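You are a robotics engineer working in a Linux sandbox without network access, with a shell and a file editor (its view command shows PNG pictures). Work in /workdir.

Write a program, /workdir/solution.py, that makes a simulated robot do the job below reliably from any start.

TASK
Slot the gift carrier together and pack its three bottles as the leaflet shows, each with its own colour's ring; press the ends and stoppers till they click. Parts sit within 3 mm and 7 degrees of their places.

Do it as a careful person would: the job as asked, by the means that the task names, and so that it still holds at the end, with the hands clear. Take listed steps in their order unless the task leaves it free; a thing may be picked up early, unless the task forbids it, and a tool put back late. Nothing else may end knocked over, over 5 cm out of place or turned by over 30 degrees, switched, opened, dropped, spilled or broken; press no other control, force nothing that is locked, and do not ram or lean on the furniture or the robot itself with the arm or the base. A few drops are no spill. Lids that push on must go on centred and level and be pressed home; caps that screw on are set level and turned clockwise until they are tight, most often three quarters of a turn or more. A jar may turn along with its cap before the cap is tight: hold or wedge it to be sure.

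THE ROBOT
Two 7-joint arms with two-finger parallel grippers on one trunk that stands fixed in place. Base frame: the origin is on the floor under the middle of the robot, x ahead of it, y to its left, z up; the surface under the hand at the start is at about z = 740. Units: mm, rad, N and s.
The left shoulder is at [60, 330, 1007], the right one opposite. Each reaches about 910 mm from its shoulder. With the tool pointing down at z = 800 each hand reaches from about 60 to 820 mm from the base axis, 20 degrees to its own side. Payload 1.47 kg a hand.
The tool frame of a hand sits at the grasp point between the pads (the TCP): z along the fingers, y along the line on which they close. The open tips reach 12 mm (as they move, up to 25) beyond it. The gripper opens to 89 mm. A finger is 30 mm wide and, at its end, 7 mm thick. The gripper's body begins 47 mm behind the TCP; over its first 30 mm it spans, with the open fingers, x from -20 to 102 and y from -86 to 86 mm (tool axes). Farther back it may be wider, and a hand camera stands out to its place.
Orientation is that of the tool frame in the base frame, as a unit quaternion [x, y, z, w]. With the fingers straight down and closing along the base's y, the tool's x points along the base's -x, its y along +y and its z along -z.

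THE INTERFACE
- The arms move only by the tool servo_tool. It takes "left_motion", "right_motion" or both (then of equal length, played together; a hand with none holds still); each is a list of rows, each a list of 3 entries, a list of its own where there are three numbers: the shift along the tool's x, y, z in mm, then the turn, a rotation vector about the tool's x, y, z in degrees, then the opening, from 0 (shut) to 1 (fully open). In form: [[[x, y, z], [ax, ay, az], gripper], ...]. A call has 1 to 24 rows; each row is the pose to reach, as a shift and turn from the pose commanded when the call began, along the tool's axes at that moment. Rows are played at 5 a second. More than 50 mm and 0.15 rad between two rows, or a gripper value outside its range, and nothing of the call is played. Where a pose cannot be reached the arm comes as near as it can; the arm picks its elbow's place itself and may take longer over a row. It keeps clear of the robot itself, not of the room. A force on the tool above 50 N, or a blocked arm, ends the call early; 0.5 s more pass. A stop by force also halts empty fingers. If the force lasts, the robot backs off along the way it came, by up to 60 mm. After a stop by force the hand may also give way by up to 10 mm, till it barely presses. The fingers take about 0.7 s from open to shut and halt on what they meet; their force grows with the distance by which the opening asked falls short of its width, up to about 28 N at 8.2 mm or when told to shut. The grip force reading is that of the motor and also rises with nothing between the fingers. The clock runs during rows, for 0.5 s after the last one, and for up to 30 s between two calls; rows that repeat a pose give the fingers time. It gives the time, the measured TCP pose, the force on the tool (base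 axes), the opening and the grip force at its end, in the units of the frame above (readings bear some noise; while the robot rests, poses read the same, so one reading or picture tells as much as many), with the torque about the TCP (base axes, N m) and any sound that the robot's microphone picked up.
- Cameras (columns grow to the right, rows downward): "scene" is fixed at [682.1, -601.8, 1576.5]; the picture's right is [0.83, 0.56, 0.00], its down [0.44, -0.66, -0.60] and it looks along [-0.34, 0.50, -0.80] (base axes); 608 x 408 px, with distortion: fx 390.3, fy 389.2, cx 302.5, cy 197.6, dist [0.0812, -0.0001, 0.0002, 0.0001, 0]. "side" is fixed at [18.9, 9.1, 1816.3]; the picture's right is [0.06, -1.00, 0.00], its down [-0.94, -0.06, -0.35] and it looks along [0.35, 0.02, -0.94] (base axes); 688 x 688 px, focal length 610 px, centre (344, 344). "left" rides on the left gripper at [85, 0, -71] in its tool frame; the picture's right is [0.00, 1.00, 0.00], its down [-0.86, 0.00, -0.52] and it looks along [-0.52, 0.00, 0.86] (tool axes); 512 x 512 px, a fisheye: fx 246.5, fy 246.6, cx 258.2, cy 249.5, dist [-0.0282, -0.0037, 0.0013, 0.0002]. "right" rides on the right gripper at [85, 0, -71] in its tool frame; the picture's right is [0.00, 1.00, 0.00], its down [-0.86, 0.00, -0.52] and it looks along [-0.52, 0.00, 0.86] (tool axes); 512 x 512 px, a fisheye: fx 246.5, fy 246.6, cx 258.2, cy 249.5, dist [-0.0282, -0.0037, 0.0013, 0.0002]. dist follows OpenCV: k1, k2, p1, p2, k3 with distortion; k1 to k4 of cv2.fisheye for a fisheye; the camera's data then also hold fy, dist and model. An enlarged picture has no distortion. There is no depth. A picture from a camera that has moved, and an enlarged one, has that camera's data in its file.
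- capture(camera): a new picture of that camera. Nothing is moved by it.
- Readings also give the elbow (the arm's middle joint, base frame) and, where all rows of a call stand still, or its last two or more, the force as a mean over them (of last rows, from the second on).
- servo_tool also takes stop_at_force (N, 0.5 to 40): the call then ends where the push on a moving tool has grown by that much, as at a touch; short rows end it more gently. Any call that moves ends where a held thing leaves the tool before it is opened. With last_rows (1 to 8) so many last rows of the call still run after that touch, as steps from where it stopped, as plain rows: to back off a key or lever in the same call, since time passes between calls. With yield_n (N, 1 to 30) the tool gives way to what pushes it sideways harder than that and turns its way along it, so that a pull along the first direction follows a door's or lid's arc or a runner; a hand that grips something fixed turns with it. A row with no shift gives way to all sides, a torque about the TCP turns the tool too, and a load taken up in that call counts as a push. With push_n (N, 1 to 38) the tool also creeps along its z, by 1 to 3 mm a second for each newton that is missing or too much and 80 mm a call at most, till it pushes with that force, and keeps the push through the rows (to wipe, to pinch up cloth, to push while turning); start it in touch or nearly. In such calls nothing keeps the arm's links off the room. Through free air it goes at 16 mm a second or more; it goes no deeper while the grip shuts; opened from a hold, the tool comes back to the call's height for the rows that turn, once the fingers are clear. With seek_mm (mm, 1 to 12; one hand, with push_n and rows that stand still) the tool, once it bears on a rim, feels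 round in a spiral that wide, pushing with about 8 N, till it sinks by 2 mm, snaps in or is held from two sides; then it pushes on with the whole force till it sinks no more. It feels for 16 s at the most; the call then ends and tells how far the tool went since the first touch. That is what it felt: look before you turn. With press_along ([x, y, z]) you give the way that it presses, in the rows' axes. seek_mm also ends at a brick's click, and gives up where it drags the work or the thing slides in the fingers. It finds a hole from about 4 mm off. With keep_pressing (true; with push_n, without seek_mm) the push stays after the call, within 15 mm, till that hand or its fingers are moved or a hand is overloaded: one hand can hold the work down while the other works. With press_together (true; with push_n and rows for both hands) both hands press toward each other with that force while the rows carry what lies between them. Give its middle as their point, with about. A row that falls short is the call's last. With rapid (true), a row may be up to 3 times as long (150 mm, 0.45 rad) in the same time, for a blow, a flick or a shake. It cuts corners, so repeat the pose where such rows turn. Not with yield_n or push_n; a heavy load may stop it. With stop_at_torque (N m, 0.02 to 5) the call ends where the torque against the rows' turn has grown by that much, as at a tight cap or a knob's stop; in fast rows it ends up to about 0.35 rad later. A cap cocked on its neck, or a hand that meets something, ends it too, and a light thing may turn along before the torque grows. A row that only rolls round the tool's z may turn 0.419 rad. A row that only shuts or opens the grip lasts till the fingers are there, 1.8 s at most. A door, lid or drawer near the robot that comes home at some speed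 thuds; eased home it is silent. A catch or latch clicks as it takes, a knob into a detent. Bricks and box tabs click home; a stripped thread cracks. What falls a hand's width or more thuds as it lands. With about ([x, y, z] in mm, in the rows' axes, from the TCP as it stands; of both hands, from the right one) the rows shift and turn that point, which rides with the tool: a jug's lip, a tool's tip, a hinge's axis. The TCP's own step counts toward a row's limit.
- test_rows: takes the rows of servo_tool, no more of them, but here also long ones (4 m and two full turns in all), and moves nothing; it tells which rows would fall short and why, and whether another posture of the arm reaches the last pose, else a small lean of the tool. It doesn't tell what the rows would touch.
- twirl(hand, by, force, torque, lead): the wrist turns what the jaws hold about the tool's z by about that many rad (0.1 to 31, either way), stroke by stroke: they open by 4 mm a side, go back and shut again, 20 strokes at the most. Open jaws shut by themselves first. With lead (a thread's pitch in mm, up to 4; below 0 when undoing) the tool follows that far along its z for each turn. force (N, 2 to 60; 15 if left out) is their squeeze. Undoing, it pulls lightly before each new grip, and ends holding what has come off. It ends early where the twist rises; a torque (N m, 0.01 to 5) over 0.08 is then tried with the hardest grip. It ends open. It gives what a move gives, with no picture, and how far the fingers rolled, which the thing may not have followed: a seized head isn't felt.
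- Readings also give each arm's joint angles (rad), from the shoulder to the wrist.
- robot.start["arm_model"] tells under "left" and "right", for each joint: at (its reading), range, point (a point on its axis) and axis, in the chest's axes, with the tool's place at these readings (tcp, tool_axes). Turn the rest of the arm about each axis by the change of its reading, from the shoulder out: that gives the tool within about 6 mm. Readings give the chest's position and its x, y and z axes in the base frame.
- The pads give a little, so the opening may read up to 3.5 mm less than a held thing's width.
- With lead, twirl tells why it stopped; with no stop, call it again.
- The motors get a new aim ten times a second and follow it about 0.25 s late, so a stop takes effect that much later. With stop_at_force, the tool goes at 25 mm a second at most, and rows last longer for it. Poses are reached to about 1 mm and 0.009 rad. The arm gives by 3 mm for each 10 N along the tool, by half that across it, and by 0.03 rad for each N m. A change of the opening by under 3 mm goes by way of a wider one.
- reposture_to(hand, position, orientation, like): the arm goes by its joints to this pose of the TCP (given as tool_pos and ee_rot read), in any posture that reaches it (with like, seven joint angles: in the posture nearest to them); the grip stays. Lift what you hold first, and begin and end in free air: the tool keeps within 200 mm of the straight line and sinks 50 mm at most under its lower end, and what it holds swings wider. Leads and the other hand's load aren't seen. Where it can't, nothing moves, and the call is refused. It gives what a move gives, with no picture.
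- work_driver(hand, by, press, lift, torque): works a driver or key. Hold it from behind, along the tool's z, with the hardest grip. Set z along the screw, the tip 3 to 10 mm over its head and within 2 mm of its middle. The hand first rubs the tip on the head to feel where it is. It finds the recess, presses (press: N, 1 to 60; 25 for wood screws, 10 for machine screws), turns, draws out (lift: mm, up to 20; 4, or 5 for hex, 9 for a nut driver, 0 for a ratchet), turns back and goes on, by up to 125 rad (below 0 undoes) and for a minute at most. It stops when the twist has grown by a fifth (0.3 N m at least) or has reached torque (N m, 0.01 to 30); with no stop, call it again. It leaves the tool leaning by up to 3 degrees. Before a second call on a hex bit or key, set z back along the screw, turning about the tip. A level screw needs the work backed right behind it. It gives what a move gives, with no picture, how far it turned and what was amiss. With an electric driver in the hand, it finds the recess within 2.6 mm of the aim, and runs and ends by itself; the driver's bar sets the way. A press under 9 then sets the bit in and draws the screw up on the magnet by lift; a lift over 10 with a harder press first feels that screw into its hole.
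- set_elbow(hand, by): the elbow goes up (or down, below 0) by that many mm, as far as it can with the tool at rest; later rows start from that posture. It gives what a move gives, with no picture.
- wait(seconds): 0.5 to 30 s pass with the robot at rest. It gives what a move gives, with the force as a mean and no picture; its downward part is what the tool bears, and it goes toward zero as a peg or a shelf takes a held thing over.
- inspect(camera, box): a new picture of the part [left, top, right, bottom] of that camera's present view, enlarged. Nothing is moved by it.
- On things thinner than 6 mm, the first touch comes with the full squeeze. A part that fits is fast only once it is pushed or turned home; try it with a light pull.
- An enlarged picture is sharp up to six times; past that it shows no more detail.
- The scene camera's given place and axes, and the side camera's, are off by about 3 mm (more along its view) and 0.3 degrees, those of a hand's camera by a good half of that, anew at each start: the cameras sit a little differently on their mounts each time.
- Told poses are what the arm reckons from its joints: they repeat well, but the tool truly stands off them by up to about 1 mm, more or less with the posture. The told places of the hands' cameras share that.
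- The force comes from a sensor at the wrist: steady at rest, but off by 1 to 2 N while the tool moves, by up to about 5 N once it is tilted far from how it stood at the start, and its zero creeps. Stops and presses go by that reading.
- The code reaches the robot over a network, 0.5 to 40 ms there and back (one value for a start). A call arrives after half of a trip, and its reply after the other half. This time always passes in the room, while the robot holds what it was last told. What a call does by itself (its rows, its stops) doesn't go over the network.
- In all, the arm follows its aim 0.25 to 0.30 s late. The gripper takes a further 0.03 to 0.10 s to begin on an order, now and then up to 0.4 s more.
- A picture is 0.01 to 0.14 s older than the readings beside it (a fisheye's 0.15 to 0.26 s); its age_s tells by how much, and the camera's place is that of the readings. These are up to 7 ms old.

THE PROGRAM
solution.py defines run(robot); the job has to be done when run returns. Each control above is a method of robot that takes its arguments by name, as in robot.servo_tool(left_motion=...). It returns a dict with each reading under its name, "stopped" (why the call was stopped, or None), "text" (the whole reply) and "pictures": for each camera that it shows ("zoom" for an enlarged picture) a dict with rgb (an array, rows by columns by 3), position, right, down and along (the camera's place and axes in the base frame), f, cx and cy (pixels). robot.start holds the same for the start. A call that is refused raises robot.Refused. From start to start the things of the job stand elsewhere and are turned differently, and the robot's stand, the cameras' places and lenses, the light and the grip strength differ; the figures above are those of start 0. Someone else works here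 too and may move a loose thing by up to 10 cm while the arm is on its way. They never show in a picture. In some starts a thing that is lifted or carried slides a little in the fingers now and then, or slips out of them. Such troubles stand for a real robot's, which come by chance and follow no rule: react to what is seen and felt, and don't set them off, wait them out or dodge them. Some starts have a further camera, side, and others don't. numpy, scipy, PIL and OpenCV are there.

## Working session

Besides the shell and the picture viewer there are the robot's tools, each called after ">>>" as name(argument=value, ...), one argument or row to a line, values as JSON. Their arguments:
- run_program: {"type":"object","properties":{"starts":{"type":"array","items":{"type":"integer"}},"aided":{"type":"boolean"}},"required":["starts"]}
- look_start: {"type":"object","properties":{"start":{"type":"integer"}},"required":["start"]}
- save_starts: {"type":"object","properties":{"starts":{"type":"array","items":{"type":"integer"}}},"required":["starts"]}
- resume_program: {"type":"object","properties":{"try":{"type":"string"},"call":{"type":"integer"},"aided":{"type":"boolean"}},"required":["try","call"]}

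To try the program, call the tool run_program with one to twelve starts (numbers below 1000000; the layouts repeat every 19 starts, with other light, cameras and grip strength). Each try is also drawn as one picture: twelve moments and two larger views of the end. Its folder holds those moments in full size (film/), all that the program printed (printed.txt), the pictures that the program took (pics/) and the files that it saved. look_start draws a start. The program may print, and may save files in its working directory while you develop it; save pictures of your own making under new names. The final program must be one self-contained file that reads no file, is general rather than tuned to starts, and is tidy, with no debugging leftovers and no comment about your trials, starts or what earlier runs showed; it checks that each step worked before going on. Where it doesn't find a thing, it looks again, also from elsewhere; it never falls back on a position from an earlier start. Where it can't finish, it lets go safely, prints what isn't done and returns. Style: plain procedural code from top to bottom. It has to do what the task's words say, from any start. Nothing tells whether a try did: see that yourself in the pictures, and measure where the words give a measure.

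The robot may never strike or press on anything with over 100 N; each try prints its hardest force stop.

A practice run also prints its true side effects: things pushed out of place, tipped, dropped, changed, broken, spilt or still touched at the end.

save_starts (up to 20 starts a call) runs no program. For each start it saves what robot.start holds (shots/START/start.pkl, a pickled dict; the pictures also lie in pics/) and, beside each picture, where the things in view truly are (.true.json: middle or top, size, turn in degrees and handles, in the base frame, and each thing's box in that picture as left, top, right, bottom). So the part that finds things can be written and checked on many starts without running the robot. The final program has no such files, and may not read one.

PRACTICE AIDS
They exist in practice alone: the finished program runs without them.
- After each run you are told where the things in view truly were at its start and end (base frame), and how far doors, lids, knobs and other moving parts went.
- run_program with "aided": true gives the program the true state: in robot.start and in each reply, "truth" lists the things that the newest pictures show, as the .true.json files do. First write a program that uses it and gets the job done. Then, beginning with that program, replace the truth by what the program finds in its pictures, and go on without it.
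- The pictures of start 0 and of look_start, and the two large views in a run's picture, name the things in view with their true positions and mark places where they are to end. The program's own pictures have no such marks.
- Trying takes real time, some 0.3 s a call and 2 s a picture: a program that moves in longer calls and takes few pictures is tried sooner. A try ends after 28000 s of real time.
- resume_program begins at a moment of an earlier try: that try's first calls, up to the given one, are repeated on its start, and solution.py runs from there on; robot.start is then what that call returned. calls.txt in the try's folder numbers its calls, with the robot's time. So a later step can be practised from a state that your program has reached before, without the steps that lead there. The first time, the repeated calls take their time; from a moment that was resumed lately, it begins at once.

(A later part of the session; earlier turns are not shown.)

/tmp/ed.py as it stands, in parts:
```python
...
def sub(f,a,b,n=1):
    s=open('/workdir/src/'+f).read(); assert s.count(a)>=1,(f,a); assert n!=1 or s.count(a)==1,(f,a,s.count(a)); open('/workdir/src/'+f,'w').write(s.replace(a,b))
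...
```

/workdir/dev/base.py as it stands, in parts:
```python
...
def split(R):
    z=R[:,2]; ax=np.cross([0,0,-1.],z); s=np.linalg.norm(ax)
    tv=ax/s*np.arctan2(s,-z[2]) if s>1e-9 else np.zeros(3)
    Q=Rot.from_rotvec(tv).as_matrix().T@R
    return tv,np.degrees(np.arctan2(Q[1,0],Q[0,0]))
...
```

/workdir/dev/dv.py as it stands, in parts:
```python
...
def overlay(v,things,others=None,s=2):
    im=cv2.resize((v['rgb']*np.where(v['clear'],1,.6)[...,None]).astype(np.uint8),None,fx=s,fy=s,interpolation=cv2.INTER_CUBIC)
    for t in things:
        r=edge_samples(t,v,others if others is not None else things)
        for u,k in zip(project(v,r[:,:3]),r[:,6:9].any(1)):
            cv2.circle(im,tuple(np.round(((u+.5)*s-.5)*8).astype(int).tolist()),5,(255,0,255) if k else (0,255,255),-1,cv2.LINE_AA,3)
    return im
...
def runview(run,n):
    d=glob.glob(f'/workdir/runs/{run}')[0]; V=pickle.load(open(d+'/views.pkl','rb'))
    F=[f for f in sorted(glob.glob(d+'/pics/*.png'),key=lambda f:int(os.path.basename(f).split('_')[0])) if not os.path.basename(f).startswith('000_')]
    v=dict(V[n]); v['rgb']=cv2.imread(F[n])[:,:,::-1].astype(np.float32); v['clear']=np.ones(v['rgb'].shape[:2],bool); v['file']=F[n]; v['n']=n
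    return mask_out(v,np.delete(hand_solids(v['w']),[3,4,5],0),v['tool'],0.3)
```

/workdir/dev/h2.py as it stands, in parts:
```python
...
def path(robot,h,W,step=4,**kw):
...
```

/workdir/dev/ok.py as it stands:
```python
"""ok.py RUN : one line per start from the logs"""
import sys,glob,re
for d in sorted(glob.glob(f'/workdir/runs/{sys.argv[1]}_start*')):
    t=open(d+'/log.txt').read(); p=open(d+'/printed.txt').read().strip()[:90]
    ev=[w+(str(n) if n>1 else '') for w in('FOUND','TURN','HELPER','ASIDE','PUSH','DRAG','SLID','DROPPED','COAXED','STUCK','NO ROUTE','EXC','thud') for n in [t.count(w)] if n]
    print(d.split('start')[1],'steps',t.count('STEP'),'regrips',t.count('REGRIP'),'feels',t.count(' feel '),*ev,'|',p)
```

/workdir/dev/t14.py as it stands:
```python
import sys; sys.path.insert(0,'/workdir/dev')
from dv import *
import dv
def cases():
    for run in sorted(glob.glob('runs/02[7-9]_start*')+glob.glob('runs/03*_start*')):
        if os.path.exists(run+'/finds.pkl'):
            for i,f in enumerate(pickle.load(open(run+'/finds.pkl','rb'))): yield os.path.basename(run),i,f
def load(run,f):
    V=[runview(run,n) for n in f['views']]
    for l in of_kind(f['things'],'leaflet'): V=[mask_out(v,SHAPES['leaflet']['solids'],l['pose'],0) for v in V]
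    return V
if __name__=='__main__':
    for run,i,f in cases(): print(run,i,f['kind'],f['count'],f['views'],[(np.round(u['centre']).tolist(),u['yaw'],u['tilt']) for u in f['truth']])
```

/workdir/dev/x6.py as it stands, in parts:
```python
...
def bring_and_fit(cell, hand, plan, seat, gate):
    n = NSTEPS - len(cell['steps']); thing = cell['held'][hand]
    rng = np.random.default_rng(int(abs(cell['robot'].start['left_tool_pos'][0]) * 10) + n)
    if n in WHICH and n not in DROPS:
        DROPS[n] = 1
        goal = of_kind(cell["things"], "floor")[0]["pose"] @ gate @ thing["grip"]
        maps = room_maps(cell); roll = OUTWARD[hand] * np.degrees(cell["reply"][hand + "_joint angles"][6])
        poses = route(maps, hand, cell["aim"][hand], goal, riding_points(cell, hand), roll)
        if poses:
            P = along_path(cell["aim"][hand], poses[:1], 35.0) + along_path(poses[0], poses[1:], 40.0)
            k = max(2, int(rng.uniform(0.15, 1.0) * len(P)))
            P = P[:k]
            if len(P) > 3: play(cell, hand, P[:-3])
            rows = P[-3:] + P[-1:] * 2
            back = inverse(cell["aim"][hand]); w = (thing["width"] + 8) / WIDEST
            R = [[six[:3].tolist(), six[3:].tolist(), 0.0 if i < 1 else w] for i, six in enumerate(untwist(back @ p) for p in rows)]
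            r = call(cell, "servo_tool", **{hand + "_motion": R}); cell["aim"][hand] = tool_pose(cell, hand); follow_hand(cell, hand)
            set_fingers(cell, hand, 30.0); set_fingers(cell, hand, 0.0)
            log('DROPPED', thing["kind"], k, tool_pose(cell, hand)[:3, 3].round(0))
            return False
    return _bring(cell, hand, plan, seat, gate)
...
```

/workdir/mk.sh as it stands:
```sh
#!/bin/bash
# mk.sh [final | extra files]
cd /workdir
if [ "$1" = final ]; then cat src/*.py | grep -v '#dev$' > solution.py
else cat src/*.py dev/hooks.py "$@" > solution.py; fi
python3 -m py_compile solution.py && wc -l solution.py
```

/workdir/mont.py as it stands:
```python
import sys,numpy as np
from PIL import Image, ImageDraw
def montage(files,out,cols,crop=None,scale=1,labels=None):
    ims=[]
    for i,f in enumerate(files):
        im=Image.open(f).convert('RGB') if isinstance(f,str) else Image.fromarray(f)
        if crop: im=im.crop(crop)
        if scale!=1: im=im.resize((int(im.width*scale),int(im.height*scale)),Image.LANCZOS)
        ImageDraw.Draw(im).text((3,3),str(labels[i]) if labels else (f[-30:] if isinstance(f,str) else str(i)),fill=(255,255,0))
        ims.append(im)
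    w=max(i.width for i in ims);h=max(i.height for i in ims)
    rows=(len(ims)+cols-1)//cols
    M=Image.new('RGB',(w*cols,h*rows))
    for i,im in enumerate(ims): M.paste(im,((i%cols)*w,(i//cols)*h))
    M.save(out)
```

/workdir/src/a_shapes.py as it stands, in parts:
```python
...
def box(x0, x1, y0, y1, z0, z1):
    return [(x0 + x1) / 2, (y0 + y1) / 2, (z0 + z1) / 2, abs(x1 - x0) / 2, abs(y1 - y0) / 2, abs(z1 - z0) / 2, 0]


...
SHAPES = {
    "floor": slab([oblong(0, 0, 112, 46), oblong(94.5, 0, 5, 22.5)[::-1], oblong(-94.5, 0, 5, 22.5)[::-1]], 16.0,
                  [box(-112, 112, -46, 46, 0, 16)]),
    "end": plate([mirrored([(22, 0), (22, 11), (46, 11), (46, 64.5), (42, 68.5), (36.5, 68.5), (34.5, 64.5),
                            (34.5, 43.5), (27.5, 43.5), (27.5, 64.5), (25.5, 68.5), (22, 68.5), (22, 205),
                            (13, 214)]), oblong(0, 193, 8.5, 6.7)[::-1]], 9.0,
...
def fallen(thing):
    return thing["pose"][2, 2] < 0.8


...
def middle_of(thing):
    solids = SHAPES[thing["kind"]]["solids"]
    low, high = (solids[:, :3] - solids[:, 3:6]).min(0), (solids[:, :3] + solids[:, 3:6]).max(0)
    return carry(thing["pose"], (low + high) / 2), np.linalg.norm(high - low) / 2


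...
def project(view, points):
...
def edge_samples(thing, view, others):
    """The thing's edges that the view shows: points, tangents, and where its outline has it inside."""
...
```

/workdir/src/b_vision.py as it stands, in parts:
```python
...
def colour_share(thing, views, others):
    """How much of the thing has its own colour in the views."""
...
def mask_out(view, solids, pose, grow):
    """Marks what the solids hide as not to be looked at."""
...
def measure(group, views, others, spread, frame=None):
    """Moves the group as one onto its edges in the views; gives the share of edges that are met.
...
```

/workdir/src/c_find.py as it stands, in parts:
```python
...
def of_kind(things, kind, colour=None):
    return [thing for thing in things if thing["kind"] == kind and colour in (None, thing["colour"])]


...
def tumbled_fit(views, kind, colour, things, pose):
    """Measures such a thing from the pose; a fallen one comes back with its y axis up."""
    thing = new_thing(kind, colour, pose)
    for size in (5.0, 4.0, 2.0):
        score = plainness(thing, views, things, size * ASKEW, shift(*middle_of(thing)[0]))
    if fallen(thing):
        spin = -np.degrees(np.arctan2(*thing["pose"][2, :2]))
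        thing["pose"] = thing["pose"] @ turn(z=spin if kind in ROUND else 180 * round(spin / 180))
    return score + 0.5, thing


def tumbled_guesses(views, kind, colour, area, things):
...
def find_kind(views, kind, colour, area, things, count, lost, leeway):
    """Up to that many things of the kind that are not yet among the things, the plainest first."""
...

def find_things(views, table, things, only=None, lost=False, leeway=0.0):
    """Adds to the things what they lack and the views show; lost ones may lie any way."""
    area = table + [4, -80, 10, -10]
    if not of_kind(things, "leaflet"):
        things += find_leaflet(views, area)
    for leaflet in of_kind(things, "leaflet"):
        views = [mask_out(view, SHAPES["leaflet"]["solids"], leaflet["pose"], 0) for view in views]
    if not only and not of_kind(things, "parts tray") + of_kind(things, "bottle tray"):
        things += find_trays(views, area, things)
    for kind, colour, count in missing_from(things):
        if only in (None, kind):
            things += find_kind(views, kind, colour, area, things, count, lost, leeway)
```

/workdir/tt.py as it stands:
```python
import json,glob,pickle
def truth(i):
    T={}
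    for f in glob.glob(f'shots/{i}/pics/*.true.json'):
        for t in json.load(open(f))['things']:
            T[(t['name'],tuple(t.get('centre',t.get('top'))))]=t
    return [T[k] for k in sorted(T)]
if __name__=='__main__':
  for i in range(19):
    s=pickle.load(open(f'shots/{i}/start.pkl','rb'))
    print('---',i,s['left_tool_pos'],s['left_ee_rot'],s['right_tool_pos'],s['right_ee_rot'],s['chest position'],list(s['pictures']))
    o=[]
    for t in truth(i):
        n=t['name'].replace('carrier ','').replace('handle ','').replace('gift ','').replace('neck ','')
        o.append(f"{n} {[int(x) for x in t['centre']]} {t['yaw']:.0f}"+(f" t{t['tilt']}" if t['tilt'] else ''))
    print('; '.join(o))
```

```bash
cd /workdir && cat > dev/t43.py <<'EOF'
"""regression over the recorded lost searches: t43.py TAG"""
import os; os.environ['OMP_NUM_THREADS']='1'; os.environ['OPENBLAS_NUM_THREADS']='1'
import sys; sys.path.insert(0,'/workdir/dev')
from t14 import *
from multiprocessing import Pool
cv2.setNumThreads(1)
def job(a):
    r,i=a; f=pickle.load(open(f'/workdir/runs/{r}/finds.pkl','rb'))[i]; k=f['kind']
    try: V=[runview('runs/'+r,n) for n in f['views']]
    except Exception as e:
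        try: V=[runview(r,n) for n in f['views']]
        except Exception as e: return a,k,None,str(e)
    S=[]; dv.log=lambda *x: S.append(x); dv.at=lambda t:''
    if hasattr(dv,'screened'): V=dv.screened(V,f['things'],True)
    else:
        for l in of_kind(f['things'],'leaflet'): V=[mask_out(v,SHAPES['leaflet']['solids'],l['pose'],0) for v in V]
    T=find_kind(V,k,f['colour'],f['area'],f['things'],f['count'],True,0.3*(len(V)>12))
    C=np.array([u['centre'] for u in f['truth']])
    known=[middle_of(t)[0] for t in f['things'] if t['kind']==k]
    free=[c for c in C if all(np.linalg.norm(c-m)>8 for m in known)]
    res=[(round(float(np.linalg.norm(C-middle_of(t)[0],axis=1).min()),1),middle_of(t)[0].round().tolist()) for t in T]
    return a,k,res,(len(V),[np.round(c).tolist() for c in free],S[-1][3][:3])
if __name__=='__main__':
    A=[]
    for run in sorted(glob.glob('runs/0[3-9]*_start*')):
        if os.path.exists(run+'/finds.pkl'):
            for i,f in enumerate(pickle.load(open(run+'/finds.pkl','rb'))):
                if f['truth'] and len(f['views'])<=11 and f['kind'] in sys.argv[2:]: A.append((os.path.basename(run),i))
    with Pool(2) as p: R=p.map(job,A,1)
    pickle.dump(R,open(f'/workdir/dev/t43_{sys.argv[1]}.pkl','wb'))
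    ok=sum(1 for r in R if r[2] and all(e<8 for e,_ in r[2])); print(len(R),'ok',ok)
    for r in R:
        if not(r[2] and all(e<8 for e,_ in r[2])): print(*r)
EOF
sed -n 1,40p dev/dv.py; time python3 dev/t43.py a divider side bar end
```

```text
"""offline helpers"""
import sys,json,glob,re,ast,pickle,time,copy,os
os.environ['OPENBLAS_NUM_THREADS']='1'
sys.path.insert(0,'/workdir'); sys.path.insert(0,'/workdir/dev')
def log(*a): pass
def shot(*a): pass
for f in sorted(glob.glob('/workdir/src/*.py')): exec(compile(open(f).read(),f,'exec'))
np.set_printoptions(suppress=True,precision=2,linewidth=200); cv2.setNumThreads(1)
from mont import montage
from tt import truth
MOUNT0=np.eye(4); MOUNT0[:3,:3]=Rotation.from_matrix(np.array([[0,1,0],[-.8556,0,-.5176],[-.5176,0,.8556]]).T).as_matrix(); MOUNT0[:3,3]=85,0,-71.2
def loadv(f,hand=None,w=89):
    c=json.load(open(f.replace('.png','.json'))); rgb=cv2.imread(f)[:,:,::-1].astype(np.float32)
    P=np.eye(4); P[:3,:3]=Rotation.from_matrix(np.array([c['right'],c['down'],c['along']]).T).as_matrix(); P[:3,3]=c['position']
    v=dict(rgb=rgb,pose=P,focal=np.array([c['f'],c.get('fy',c['f'])]),centre=np.array([c['cx'],c['cy']]),dist=c.get('dist',[0]*4),model=c.get('model','pinhole'),covers=[],hand=hand,file=f,clear=np.ones(rgb.shape[:2],bool))
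    if hand: v['tool']=P@inverse(MOUNT0); v=mask_out(v,np.delete(hand_solids(w),[4,5],0),v['tool'],2)
    return v
HT={'floor':16,'end':214,'side':50,'divider':52,'bar':12,'bottle':150,'ring':12,'stopper':26,'peg':34}
def tthings(L):
    out=[]
    for t in L:
        n=t['name'].split(); k=n[-1]
        if k not in HT: continue
        col=n[0] if k in('bottle','ring') else {'end':'light','side':'light','peg':'green'}.get(k,'dark')
        T=standing(*t['centre'],t['yaw']+(90 if k in('end','divider') else 0))@turn(x=90 if t['tilt']==90 else 0)@shift(z=-HT[k]/2)
        out.append(new_thing(k,col,T))
    return out
def rdir(st): return glob.glob(f'/workdir/runs/00[78]_start{st}')[0]
def survey(st,zoom=True):
    d=rdir(st)+'/pics/'
    if zoom: F=sorted(glob.glob(d+'*zoom.png'))[:8]
    else: F=[f for f in sorted(glob.glob(d+'*left.png')+glob.glob(d+'*right.png')) if '000_' not in f][:8]
    V=[loadv(f,'left' if i<4 else 'right') for i,f in enumerate(F)]
    for h in (V[:4],V[4:]):
        r=table_colour(h)
        for v in h: v['table']=r
    return V
def overlay(v,things,others=None,s=2):
    im=cv2.resize((v['rgb']*np.where(v['clear'],1,.6)[...,None]).astype(np.uint8),None,fx=s,fy=s,interpolation=cv2.INTER_CUBIC)
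    for t in things:
89 ok 63
('030_start45', 1) bar [(13.8, [465.0, 47.0, 760.0])] (2, [[464.0, 48.0, 746.0]], ['3.29', '2.98F', '2.56'])
('031_start45', 0) bar [] (2, [[628.0, 32.0, 931.0]], ['3.02F', '3.01F', '3.00F'])
('031_start46', 0) bar [(9.8, [318.0, 349.0, 757.0])] (2, [[317.0, 346.0, 748.0]], ['3.60F', '3.21F', '3.13'])
('040_start1', 7) divider [] (2, [[550.0, 267.0, 754.0], [610.0, 252.0, 753.0]], ['2.87', '2.75', '2.74'])
('040_start1', 9) divider [] (11, [[550.0, 267.0, 754.0]], ['2.83', '2.82', '2.79'])
('040_start1', 17) divider [(267.5, [472.0, 4.0, 766.0])] (2, [[363.0, 250.0, 743.0]], ['2.52', '2.46', '2.39'])
('040_start1', 18) divider [(137.6, [492.0, 120.0, 766.0])] (2, [[521.0, 254.0, 750.0], [363.0, 250.0, 743.0]], ['2.85', '2.79F', '2.42'])
('040_start1', 19) divider [(141.4, [402.0, 117.0, 770.0])] (2, [[521.0, 254.0, 750.0], [363.0, 250.0, 743.0]], ['2.58', '2.07F', '2.02'])
('040_start1', 20) divider [(183.4, [432.0, 82.0, 766.0])] (2, [[521.0, 254.0, 750.0], [363.0, 250.0, 743.0]], ['2.83', '2.66', '2.46'])
('040_start11', 6) divider [(353.2, [574.0, -279.0, 811.0])] (2, [[444.0, 45.0, 759.0]], ['2.97', '2.80', '2.30'])
('040_start11', 7) divider [] (2, [[444.0, 45.0, 759.0]], ['1.65', '1.65', '1.51'])
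('040_start11', 8) divider [] (6, [[444.0, 45.0, 759.0]], ['2.99', '2.87', '2.65'])
('040_start11', 9) divider [] (11, [[444.0, 45.0, 759.0]], ['2.88', '1.73', '1.73'])
('040_start2', 1) divider [(387.1, [681.0, -289.0, 792.0])] (2, [[528.0, 65.0, 759.0]], ['3.28F', '3.01', '2.27'])
('040_start2', 2) divider [] (2, [[528.0, 65.0, 759.0]], ['1.63', '1.61', '1.60'])
('040_start2', 3) divider [(308.7, [811.0, 189.0, 770.0])] (6, [[528.0, 65.0, 759.0]], ['2.41F', '2.29', '2.28'])
('040_start23', 2) bar [] (2, [[372.0, 191.0, 746.0]], ['2.89', '2.54F', '2.38F'])
('040_start23', 3) bar [(485.9, [595.0, -240.0, 749.0])] (6, [[372.0, 191.0, 746.0]], ['2.71F', '2.65', '2.28F'])
('040_start23', 8) bar [] (2, [[372.0, 191.0, 746.0]], ['2.54F', '2.47F', '2.42'])
('040_start23', 10) divider [] (2, [[520.0, 182.0, 751.0]], ['2.39', '2.37', '2.30F'])
('040_start23', 11) divider [] (6, [[520.0, 182.0, 751.0]], ['2.38', '2.32', '2.17F'])
('040_start23', 12) divider [] (11, [[520.0, 182.0, 751.0]], ['2.24F', '1.43', '1.42'])
('040_start23', 14) divider [(310.4, [580.0, -242.0, 790.0])] (2, [[429.0, 27.0, 822.0]], ['2.55F', '2.14', '2.07'])
('040_start23', 15) divider [] (2, [[429.0, 27.0, 822.0]], ['1.56', '1.55', '1.53'])
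('040_start23', 16) divider [] (6, [[429.0, 27.0, 822.0]], ['3.35', '2.44', '2.41'])
('040_start23', 17) divider [] (11, [[429.0, 27.0, 822.0]], ['1.47', '1.23', '1.23'])
real	3m49.536s
user	7m28.253s
sys	0m6.402s
```

```bash
cd /workdir && cat dev/ed.py; python3 - <<'EOF'
import sys; sys.path.insert(0,'dev')
from ed import *
sub('c_find.py','''def find_things(views, table, things, only=None, lost=False, leeway=0.0):''','''def screened(views, things, lost):
    """The views without the leaflet and its prop; what is lost is not looked for on the trays' labels either."""
    for thing in things:
        if thing["kind"] == "leaflet":
            views = [mask_out(view, [box(0, 297, -210, 210, -1 - 200 * lost, 2)], thing["pose"], 0) for view in views]
        elif "tray" in thing["kind"] and lost:
            views = [mask_out(view, [box(143, 148, -129, 129, 14, 47)], thing["pose"], 0) for view in views]
    return views


def find_things(views, table, things, only=None, lost=False, leeway=0.0):''')
sub('c_find.py','''    for leaflet in of_kind(things, "leaflet"):
        views = [mask_out(view, SHAPES["leaflet"]["solids"], leaflet["pose"], 0) for view in views]
''','''    views = screened(views, things, lost)
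''')
EOF
grep -n "^def box" -A4 src/a_shapes.py; time python3 dev/t43.py b divider side bar end
```

```text
import re
def sub(f,a,b,n=1):
    s=open('/workdir/src/'+f).read(); assert s.count(a)>=1,(f,a); assert n!=1 or s.count(a)==1,(f,a,s.count(a)); open('/workdir/src/'+f,'w').write(s.replace(a,b))
def fn(f,name,new):
    s=open('/workdir/src/'+f).read(); m=re.search(r'^def '+name+r'\(.*?(?=^\S|\Z)',s[0:],re.S|re.M)
    i=s.index('def '+name+'('); j=re.search(r'\n\n\n|\n*\Z',s[i:]).start()+i
    open('/workdir/src/'+f,'w').write(s[:i]+new.strip('\n')+s[j:] if new.strip() else s[:i]+s[j:].lstrip('\n'))
76:def box(x0, x1, y0, y1, z0, z1):
77-    return [(x0 + x1) / 2, (y0 + y1) / 2, (z0 + z1) / 2, abs(x1 - x0) / 2, abs(y1 - y0) / 2, abs(z1 - z0) / 2, 0]
78-
79-
80-def post(radius, z0, z1, x=0.0, y=0.0):
89 ok 64
('030_start45', 1) bar [(13.8, [465.0, 47.0, 760.0])] (2, [[464.0, 48.0, 746.0]], ['3.29', '2.98F', '2.54F'])
('031_start45', 0) bar [] (2, [[628.0, 32.0, 931.0]], ['3.02F', '3.01F', '3.00F'])
('031_start46', 0) bar [(9.8, [318.0, 349.0, 757.0])] (2, [[317.0, 346.0, 748.0]], ['3.60F', '3.15F', '3.13'])
('040_start1', 7) divider [] (2, [[550.0, 267.0, 754.0], [610.0, 252.0, 753.0]], ['2.87', '2.75', '2.74'])
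('040_start1', 9) divider [] (11, [[550.0, 267.0, 754.0]], ['2.83', '2.82', '2.79'])
('040_start1', 17) divider [(267.5, [472.0, 4.0, 766.0])] (2, [[363.0, 250.0, 743.0]], ['2.52', '2.46', '2.39'])
('040_start1', 18) divider [(137.6, [492.0, 120.0, 766.0])] (2, [[521.0, 254.0, 750.0], [363.0, 250.0, 743.0]], ['2.85', '2.79F', '2.42'])
('040_start1', 19) divider [(236.5, [467.0, 25.0, 770.0])] (2, [[521.0, 254.0, 750.0], [363.0, 250.0, 743.0]], ['2.87', '2.75', '2.58'])
('040_start1', 20) divider [(183.4, [432.0, 82.0, 766.0])] (2, [[521.0, 254.0, 750.0], [363.0, 250.0, 743.0]], ['2.83', '2.66', '2.46'])
('040_start11', 6) divider [] (2, [[444.0, 45.0, 759.0]], ['2.97', '2.52', '2.30'])
('040_start11', 7) divider [] (2, [[444.0, 45.0, 759.0]], ['1.65', '1.51', '1.50'])
('040_start11', 8) divider [] (6, [[444.0, 45.0, 759.0]], ['2.99', '2.87', '2.65'])
('040_start11', 9) divider [] (11, [[444.0, 45.0, 759.0]], ['2.88', '2.64', '2.63'])
('040_start2', 1) divider [] (2, [[528.0, 65.0, 759.0]], ['3.13', '3.01', '2.73'])
('040_start2', 2) divider [] (2, [[528.0, 65.0, 759.0]], ['1.49', '1.44', '1.43'])
('040_start2', 3) divider [] (6, [[528.0, 65.0, 759.0]], ['2.85', '2.29', '2.28'])
('040_start23', 2) bar [] (2, [[372.0, 191.0, 746.0]], ['2.89', '2.54F', '2.38F'])
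('040_start23', 8) bar [] (2, [[372.0, 191.0, 746.0]], ['2.54F', '2.47F', '2.42'])
('040_start23', 10) divider [] (2, [[520.0, 182.0, 751.0]], ['2.39', '2.37', '2.29F'])
('040_start23', 11) divider [] (6, [[520.0, 182.0, 751.0]], ['2.17F', '1.71', '1.64'])
('040_start23', 12) divider [] (11, [[520.0, 182.0, 751.0]], ['2.24F', '1.43', '1.42'])
('040_start23', 14) divider [] (2, [[429.0, 27.0, 822.0]], ['3.08', '2.78', '2.27F'])
('040_start23', 15) divider [] (2, [[429.0, 27.0, 822.0]], ['1.56', '1.55', '1.53'])
('040_start23', 16) divider [] (6, [[429.0, 27.0, 822.0]], ['3.35', '2.44', '2.41'])
('040_start23', 17) divider [] (11, [[429.0, 27.0, 822.0]], ['1.33', '1.23', '1.23'])
real	3m43.548s
user	7m15.859s
sys	0m6.098s
```

```bash
cd /workdir && cat > dev/t44.py <<'EOF'
import sys; sys.path.insert(0,'/workdir/dev')
from t14 import *
ims=[]
for a in sys.argv[1:]:
    r,i=a.split(':'); f=pickle.load(open(f'/workdir/runs/{r}/finds.pkl','rb'))[int(i)]; k=f['kind']
    V=screened([runview('runs/'+r,n) if 0 else runview(r,n) for n in f['views']],f['things'],True)
    print(a,[(np.round(u['centre']).tolist(),u['yaw'],u['tilt']) for u in f['truth']])
    for s,t in tumbled_guesses(V,k,f['colour'],f['area'],f['things']):
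        print(round(s,2),middle_of(t)[0].round(),measure([t],V,f['things'],[.1]*6),colour_share(t,V,f['things']))
        for v in sorted(V,key=lambda v:-len(edge_samples(t,v,f['things'])))[:2]:
            o=overlay(v,[t],f['things']); c=np.clip((project(v,middle_of(t)[0][None])[0]*2).astype(int),200,824); ims.append(o[c[1]-200:c[1]+200,c[0]-200:c[0]+200])
cv2.imwrite('v/a.png',np.hstack(ims)[:,:,::-1])
EOF
python3 dev/t44.py 040_start23:10 040_start23:11
```

```text
040_start23:10 [([520.0, 182.0, 751.0], 140.0, 88), ([525.0, 305.0, 772.0], -90.0, 0)]
2.29 [521. 182. 750.] 0.6892264936568204 0.41588014364242554
040_start23:11 [([520.0, 182.0, 751.0], 140.0, 88), ([525.0, 305.0, 772.0], -90.0, 0)]
2.17 [521. 182. 750.] 0.5877935593826696 0.49825990200042725
```

View /workdir/v/a.png

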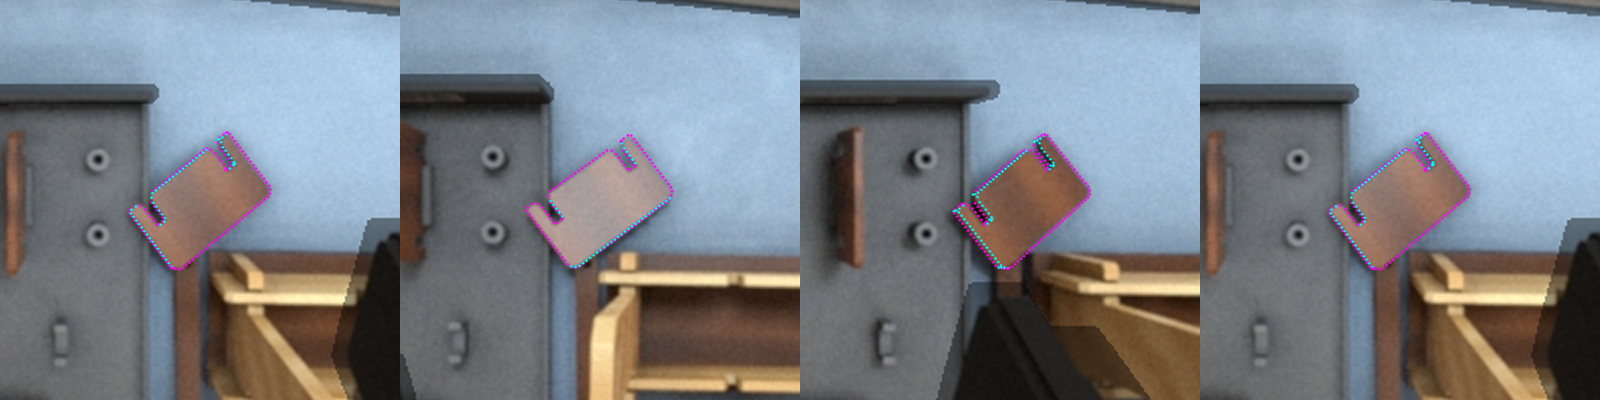

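```bash
cd /workdir && python3 - <<'EOF'
import sys; sys.path.insert(0,'dev')
from ed import *
sub('c_find.py','''    return score + 0.5, thing
''','''    return score + (0.75 if kind == "divider" and fallen(thing) else 0.5), thing
''')
EOF
time python3 dev/t43.py c divider; sed -i "s/'PUSH','DRAG'/'PUSH','FREEING'/" dev/ok.py; cat dev/t11.py | head -40
```

```text
50 ok 34
('040_start1', 6) divider [(7.3, [611.0, 224.0, 766.0]), (8.8, [603.0, 231.0, 767.0])] (2, [[558.0, 236.0, 765.0], [611.0, 231.0, 765.0]], ['2.76', '2.61F', '2.54'])
('040_start1', 7) divider [] (2, [[550.0, 267.0, 754.0], [610.0, 252.0, 753.0]], ['2.87', '2.75', '2.74'])
('040_start1', 17) divider [(173.0, [449.0, 102.0, 768.0])] (2, [[363.0, 250.0, 743.0]], ['2.56F', '2.52', '2.46'])
('040_start1', 19) divider [(236.5, [467.0, 25.0, 770.0])] (2, [[521.0, 254.0, 750.0], [363.0, 250.0, 743.0]], ['2.87', '2.75', '2.58'])
('040_start1', 20) divider [(183.4, [432.0, 82.0, 766.0])] (2, [[521.0, 254.0, 750.0], [363.0, 250.0, 743.0]], ['2.83', '2.66', '2.46'])
('040_start11', 6) divider [] (2, [[444.0, 45.0, 759.0]], ['2.97', '2.52', '2.30'])
('040_start11', 7) divider [] (2, [[444.0, 45.0, 759.0]], ['1.65', '1.51', '1.50'])
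('040_start11', 8) divider [] (6, [[444.0, 45.0, 759.0]], ['2.99', '2.87', '2.65'])
('040_start11', 9) divider [] (11, [[444.0, 45.0, 759.0]], ['2.88', '2.64', '2.63'])
('040_start2', 1) divider [] (2, [[528.0, 65.0, 759.0]], ['3.13', '3.01', '2.73'])
('040_start2', 2) divider [] (2, [[528.0, 65.0, 759.0]], ['1.49', '1.44', '1.43'])
('040_start2', 3) divider [] (6, [[528.0, 65.0, 759.0]], ['2.85', '2.29', '2.28'])
('040_start23', 14) divider [(53.1, [396.0, -0.0, 791.0])] (2, [[429.0, 27.0, 822.0]], ['3.08', '2.78', '2.52F'])
('040_start23', 15) divider [] (2, [[429.0, 27.0, 822.0]], ['1.56', '1.55', '1.53'])
('040_start23', 16) divider [] (6, [[429.0, 27.0, 822.0]], ['3.35', '2.44', '2.41'])
('040_start23', 17) divider [] (11, [[429.0, 27.0, 822.0]], ['1.33', '1.23', '1.23'])
import sys; sys.path.insert(0,'/workdir/dev')
from t8 import *
import dv
exec('def brief'+open('dev/hooks.py').read().split('def brief')[1].split('_find_kind')[0]); dv.brief=brief
def at(t): return t['pose'][:3,3].round()
def lg(*a):
    if not (a[0]=='STEP' and 'HELPER' not in a[4] and float(a[4].split('cost ')[1])<14): print('  ',*a,flush=True)
dv.log=lg; dv.at=at; dv.T0=time.time()
def pick(c,t,p): c['held'][p['hand']]=t; return True
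def put_down(c,h,seat): t=c['held'][h]; t['pose']=seat; c['held'][h]=None; return True
def push(c,t,way): lg("PUSH",t['kind'],way); t['pose']=shift(*way)@t['pose']; return True
def bring(c,h,p,seat,gate): t=c['held'][h]; t.update(pose=p['seat'],state='set',seat=seat); c['held'][h]=None; return True
dv.stays_in_seat=lambda *a:True; dv.pick=pick; dv.put_down=put_down; dv.push=push; dv.bring_and_fit=bring; dv.search_table=lambda *a,**k:0
for i in map(int,sys.argv[1:]):
    c=world(i); c.update(held=dict.fromkeys(HANDS),steps=carrier_steps(),rearranged=True,clearings=0); t0=time.time()
    build(c); print('layout',i,'left',len(c['steps']),round(time.time()-t0),flush=True)
real	2m3.907s
user	3m59.719s
sys	0m2.850s
```

```bash
cd /workdir && sed -i 's/^def push(c,t,way): lg/def push(c,t,plan): way=plan[3]; lg/' dev/t11.py && (timeout 550 python3 dev/t11.py 7 13 > /tmp/a.txt 2>&1 & timeout 550 python3 dev/t11.py 17 0 > /tmp/b.txt 2>&1; wait); cat /tmp/a.txt /tmp/b.txt | cut -c1-200
```

```text
   ASIDE bar [608.  77. 756.] [575.24 487.97 740.  ] left tilt 0 at [0. 0. 2.] turn 0 open 32.0 drop 0.0 cost 5.3
   SNAG side [472. 317. 746.]
   ASIDE bottle [518. -14. 740.] [ 561.32 -255.98  746.  ] right tilt 0 at [  0.   0. 131.] turn 285 open 42.0 drop 0.0 cost 4.0
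   SNAG side [472. 317. 746.]
   PUSH floor [-55.   0.   0.]
Traceback (most recent call last):
  File "/workdir/dev/t11.py", line 16, in <module>
    build(c); print('layout',i,'left',len(c['steps']),round(time.time()-t0),flush=True)
    ~~~~~^^^
  File "/workdir/src/g_job.py", line 245, in build
    elif try_step(cell, kind, colour, seat):
         ~~~~~~~~^^^^^^^^^^^^^^^^^^^^^^^^^^
  File "/workdir/src/g_job.py", line 220, in try_step
    elif cell["clicked"] or kind == "bar" or stays_in_seat(cell, hand, thing):
         ~~~~^^^^^^^^^^^
KeyError: 'clicked'
   SNAG bar [527. 488. 740.]
Traceback (most recent call last):
  File "/workdir/dev/t11.py", line 16, in <module>
    build(c); print('layout',i,'left',len(c['steps']),round(time.time()-t0),flush=True)
    ~~~~~^^^
  File "/workdir/src/g_job.py", line 245, in build
    elif try_step(cell, kind, colour, seat):
         ~~~~~~~~^^^^^^^^^^^^^^^^^^^^^^^^^^
  File "/workdir/src/g_job.py", line 220, in try_step
    elif cell["clicked"] or kind == "bar" or stays_in_seat(cell, hand, thing):
         ~~~~^^^^^^^^^^^
KeyError: 'clicked'
```

```bash
cd /workdir && sed -n '/^def lying_plate/,/^def plan_move/p' src/d_plan.py | head -150; sed -n '/^def poses_behind/,$p' src/d_plan.py
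```

```text
def lying_plate(thing):
    return fallen(thing) and thing["kind"] in MOVING_SPOTS


def lying_grips(kind, showing):
    """Grips across a fallen thing, with their costs. For just moving a plate, the hand may lean against it."""
    width, heading, heights, spots = FALLEN_GRIPS[kind]
    leans = [(0, 0)]
    if kind in MOVING_SPOTS and not showing:
        spots, leans = spots + MOVING_SPOTS[kind], list(product((0, 8, -8, 16, -16), (0, 16, -16)))
    for height, spot, flip, (roll, tilt) in product(heights, spots, (0, 180), leans):
        corner = shift(-15 * np.sign(tilt), -width / 2 * np.sign(roll))
        tips = tool_over((*spot, height), heading + flip) @ corner @ turn(x=roll) @ turn(y=tilt) @ inverse(corner)
        yield (inverse(LIES[kind]) @ tips @ shift(z=-finger_reach(width)),
               2 * (height - heights[0]) + np.hypot(*spot) / 50 + abs(roll) / 8 + abs(tilt) / 3)


def holds_for(kind, lying=False, alongs=None, showing=False):
    if lying:
        width, turns, grips = FALLEN_GRIPS[kind][0], [0], sorted(lying_grips(kind, showing), key=lambda grip: grip[1])
    else:
        (width, heights, usual), turns = GRIPS[kind], range(0, 360, 15 if kind in ROUND else 180)
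        grips = [(grip_pose(kind, height, along, tilt), 3 * (height - heights[0]) + TILTS[tilt] + abs(along) / 100)
                 for height, tilt, along in product(heights, TILTS, alongs or usual)]
    return [{"kind": kind, "width": width, "grip": grip, "turns": turns, "cost": cost} for grip, cost in grips]


def loaded_points(hold):
    return np.concatenate([hand_points(hold["width"])[::3], carry(inverse(hold["grip"]), LOADS[hold["kind"]])])


def rise_cost(maps, hand, tool, points):
    spare = arm_joints(hand, at_height(tool, max(tool[2, 3] + 40, height_needed(maps, hand, tool, points))))[2]
    return 15 / spare if spare > 8 else np.inf


def cheapest(options):
    return min(options, key=lambda option: option[0], default=(np.inf, None))


def best_pick(maps, hand, thing, hold):
    width, options = hold["width"], []
    load = hand_points(width) if thing["state"] == "shown" else loaded_points(hold)
    for angle in hold["turns"]:
        tool = thing["pose"] @ turn(z=angle) @ hold["grip"]
        for gap, extra in ((16.0, 0.0), (8.0, 1.5)):
            cost = station_cost(maps, hand, tool, hand_points(width + gap, width)) + extra
            if cost < np.inf:
                options.append((cost + rise_cost(maps, hand, tool, load), {"turn": angle, "opening": width + gap}))
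    return cheapest(options)


def sliding_cost(maps, hand, home, start, stop, grip, fingers):
    """How awkward it is to slide the bar along through the ends, between two distances from its home."""
    return max(station_cost(maps, hand, home @ shift(out) @ grip, fingers) for out in np.linspace(start, stop, 5))


def best_place(maps, hand, hold, place):
    """A place holds the thing's pose there, the gate's offset from that, and heights to let go at."""
    grip, fingers, load, options = hold["grip"], hand_points(hold["width"] + 7), loaded_points(hold), []
    for angle in hold["turns"]:
        seat = place["pose"] @ turn(z=angle)
        gate = shift(*(place["pose"][:3, :3] @ place["gate"])) @ seat
        for tail in place.get("tails", []):
            gate = seat @ shift(BAR_CLEAR * tail)
            cost = sliding_cost(maps, hand, seat, BAR_CLEAR * tail, BAR_HALFWAY * tail, grip, fingers)
            if cost < np.inf and clearance(maps, carry(gate, LOADS["bar"])) >= 6:
                options.append((cost + rise_cost(maps, hand, gate @ grip, load), {"seat": seat, "gate": gate}))
        for drop in place["drops"]:
            cost = station_cost(maps, hand, shift(z=drop) @ seat @ grip, fingers) + (drop - place["drops"][0]) / 10
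            if cost < np.inf:
                cost += rise_cost(maps, hand, gate @ grip, load) + place.get("shun", np.zeros(3)) @ (seat @ grip)[:3, 0]
                options.append((cost, {"seat": seat, "gate": gate, "drop": drop}))
    return cheapest(options)


def plan_move(cell, thing, place, helper=None):
def poses_behind(thing, forward, opening, aside):
    """Tool poses with the fingertips just behind the thing, that far beside its middle; each with its cost."""
    middle, across = middle_of(thing)[0], np.cross(UP, forward)
    skin = carry(thing["pose"], SKINS[thing["kind"]]) - middle
    aside *= np.ptp(skin @ across)
    lane = skin[np.abs(skin @ across - aside) < 12]
    rear = lane[lane @ forward < (lane @ forward).min() + 6]
    edge = middle + aside * across + forward * (rear @ forward).min() + UP * rear[:, 2].max()
    for side, tilt, depth in product(range(0, 360, 180 if opening else 45), (0, 14, 27, 38), (9, 6.5, 4, 2.5)):
        tool = tool_over((0, 0, 0), np.degrees(np.arctan2(forward[1], forward[0])) + side, tilt)
        points = carry(tool, hand_points(opening))
        low = points[points[:, 2] < points[:, 2].min() + 1].mean(0)
        front = ((points - low)[points[:, 2] < low[2] + depth] @ forward).max()
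        cost = TILTS[tilt] + 20 / depth + {0: 0, 90: 1}.get(side % 180, 3)
        yield cost, shift(*edge - low - depth * UP - (front + 7) * forward) @ tool


def plan_push(cell, thing, way, aside=0.0):
    """The hand that best pushes a low thing along the way, its opening, its pose behind the thing, and the way."""
    maps, with_thing, options = room_maps(cell, [thing]), room_maps(cell), []
    opening, stages = 50.0 * (thing["kind"] == "floor"), spaced(0.1, 1, 15 / np.linalg.norm(way))
    for (cost, tool), hand in product(poses_behind(thing, unit(way), opening, aside), HANDS):
        if cost < cheapest(options)[0]:
            cost += station_cost(with_thing, hand, tool, hand_points(opening))
        if cost < cheapest(options)[0]:
            cost += max(station_cost(maps, hand, shift(*(way + 7 * unit(way)) * part) @ tool, hand_points(opening))
                        for part in stages)
        if cost < cheapest(options)[0]:
            options.append((cost, (hand, opening, tool, way)))
    return cheapest(options)[1]


def lying_after(maps, thing, way):
    """The thing as it would lie after sliding along the way: leaning as before, or flat if that is lower."""
    lie, moved = LIES[thing["kind"]] if fallen(thing) else np.eye(4), shift(*way) @ thing["pose"]
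    frame, options = moved @ inverse(lie), []
    for pose in (moved, standing(*frame[:3, 3], yaw_of(frame)) @ lie):
        points = carry(pose, SKINS[thing["kind"]])
        rise = (maps[0][map_cells(points)] - points[:, 2]).max()
        options.append((points[:, 2].mean() + rise, dict(thing, pose=shift(z=rise) @ pose)))
    return cheapest(options)[1]


def plan_freeing(cell, thing):
    """The best push that gets a low thing out to where the fingers can take it; or None."""
    maps, points, options = room_maps(cell, [thing]), carry(thing["pose"], SKINS[thing["kind"]][::5]), []
    rest = dict(cell, things=[other for other in cell["things"] if other is not thing])
    (near, _, right, _), floor = cell["table"], of_kind(cell["things"], "floor")[0]
    for length, angle in product((20, 35, 55, 80, 110), range(0, 360, 30)):
        way = length * turn(z=yaw_of(thing["pose"]) + angle)[:3, 0]
        caught = [(points[:, 2] + 3 < maps[0][map_cells(points + part * way)]).mean()
                  for part in spaced(0, 1, 4 / length)]
        if max(caught) < caught[0] + 0.004 and ((points + way)[:, :2].min(0) > [near + 10, right + 10]).all():
            later = lying_after(maps, thing, way)
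            cost = (length / 40 + 1.5 * (angle % 90 > 0) + 6 * (not can_take(rest, later, 60))
                    + np.ptp(outline_of(later)[:, 2]) / 15 - min(50, distance_to_carrier(floor, points + way)) / 25)
            options += [(cost + 8 * abs(aside), way, aside) for aside in (0.0, 0.33, -0.33)]
    plans = (plan_push(cell, thing, way, aside) for _, way, aside in sorted(options, key=lambda option: option[0]))
    return next((plan for plan in plans if plan), None)


def carrier_steps():
    """Kind, colour and pose on the floor of each part, in the leaflet's order."""
    cells = dict(zip(BOTTLE_ORDER, (62.4, 0.0, -62.4)))
    outer_first = sorted(cells, key=lambda colour: -abs(cells[colour]))
    return ([("end", "light", standing(x, 0, 5, 90)) for x in (94.5, -94.5)]
            + [("side", "light", standing(0, y, 23.5)) for y in (31, -31)]
            + [("divider", "dark", standing(x, 0, 33.5, 90)) for x in (31.25, -31.25)]
            + [("bottle", colour, standing(cells[colour], 0, 16)) for colour in outer_first]
            + [("ring", colour, standing(cells[colour], 0, 124)) for colour in cells]
            + [("stopper", "dark", standing(x, 0, 154)) for x in cells.values()]
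            + [("bar", "dark", standing(0, 0, 192))]
            + [("peg", "green", standing(x, 0, 186)) for x in (106.6, -106.6)])


def place_on_carrier(things, kind, seat):
    floor = of_kind(things, "floor")[0]["pose"]
    inward = inverse(seat)[:3, :3] @ [-np.sign(seat[0, 3]), 0, 0]
    place = {"pose": floor @ seat, "gate": np.array([0.0, 0.0, 35.0]), "drops": [0.0]}
    if kind == "end":
        place["gate"] = 14 * inward + 50 * UP
    if kind == "side":
        place["gate"] = np.array([0.0, 16 * np.sign(seat[1, 3]), 76.0])
    if kind == "divider":
        ends = [end for end in of_kind(things, "end") if end["state"] == "set"]
        place.update(gate=31 * inward + 62 * UP, beside=ends)
    if kind == "bottle":
        place["gate"] = 30 * inward + 95 * UP
    if kind == "ring":
        place.update(gate=8 * inward + 65 * UP, drops=[5.0, 12.0, 20.0])
    if kind == "bar":
        place.update(tails=[1, -1], alongs=[0, -30, 30], drops=[])
    if kind == "peg":
        place.update(gate=45 * UP - 8 * inward, drops=[9.0, 11.5], shun=floor[:3, :3] @ inward)
    return place


def plan_step(cell, kind, colour, seat):
    """The best plan for a step, and the loose thing that it takes."""
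    place = place_on_carrier(cell["things"], kind, seat)
    loose = [thing for thing in of_kind(cell["things"], kind, colour) if thing["state"] == "loose"]
    plans = [(plan_move(cell, thing, place), thing) for thing in loose]
    return min(plans, key=lambda option: option[0]["cost"] if option[0] else np.inf, default=(None, None))


def rehearse(cell):
    """Goes through the rest of the job in thought. Yields each step that has no plan: its world, thing and place."""
    world = dict(cell, things=[dict(thing, real=thing) for thing in cell["things"]])
    for kind, colour, seat in cell["steps"]:
        plan, thing = plan_step(world, kind, colour, seat)
        place = place_on_carrier(world["things"], kind, seat)
        if thing and not plan:
            yield world, thing, place
        if thing:
            thing.update(pose=place["pose"], state="set")
```

```bash
cd /workdir && sed -i 's/rearranged=True,clearings=0)/rearranged=True,clearings=0,clicked=False,tried=[])/' dev/t11.py && (timeout 550 python3 dev/t11.py 7 13 > /tmp/a.txt 2>&1 & timeout 550 python3 dev/t11.py 17 0 > /tmp/b.txt 2>&1; wait); cat /tmp/a.txt /tmp/b.txt | cut -c1-200
```

```text
   ASIDE bar [608.  77. 756.] [575.24 487.97 740.  ] left tilt 0 at [0. 0. 2.] turn 0 open 32.0 drop 0.0 cost 5.3
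   SNAG side [472. 317. 746.]
   ASIDE bottle [518. -14. 740.] [ 561.32 -255.98  746.  ] right tilt 0 at [  0.   0. 131.] turn 285 open 42.0 drop 0.0 cost 4.0
   SNAG side [472. 317. 746.]
   PUSH floor [-55.   0.   0.]
layout 7 left 0 45
   SNAG bar [448. 438. 740.]
   PUSH bar [84.99  1.48  0.  ]
   ASIDE bar [533. 439. 740.] [462.09 -57.35 740.  ] left tilt 0 at [90.  0.  2.] turn 180 open 32.0 drop 0.0 cost 5.7
layout 13 left 0 12
   SNAG bar [527. 488. 740.]
   PUSH bar [115.   0.   0.]
   ASIDE bar [642. 488. 740.] [540.54 182.33 740.  ] left tilt 0 at [90.  0.  2.] turn 180 open 32.0 drop 0.0 cost 7.3
layout 17 left 0 19
   ASIDE bar [365.  64. 756.] [588.69 -89.91 740.  ] left tilt 0 at [-90.   0.   2.] turn 180 open 32.0 drop 0.0 cost 6.0
layout 0 left 0 10
```

```bash
cd /workdir && sed -i 's/rng.uniform(0.15, 1.0)/rng.uniform(0.15, 0.7)/' dev/x6.py && ./mk.sh dev/x6.py && python3 dev/lint.py
```

```text
2458 solution.py
unused top ['NCALL']
move unused set() missing {'rest', 'stride'} shadows set()
run unused set() missing {'traceback'} shadows set()
bring_and_fit unused {'r'} missing set() shadows set()
```

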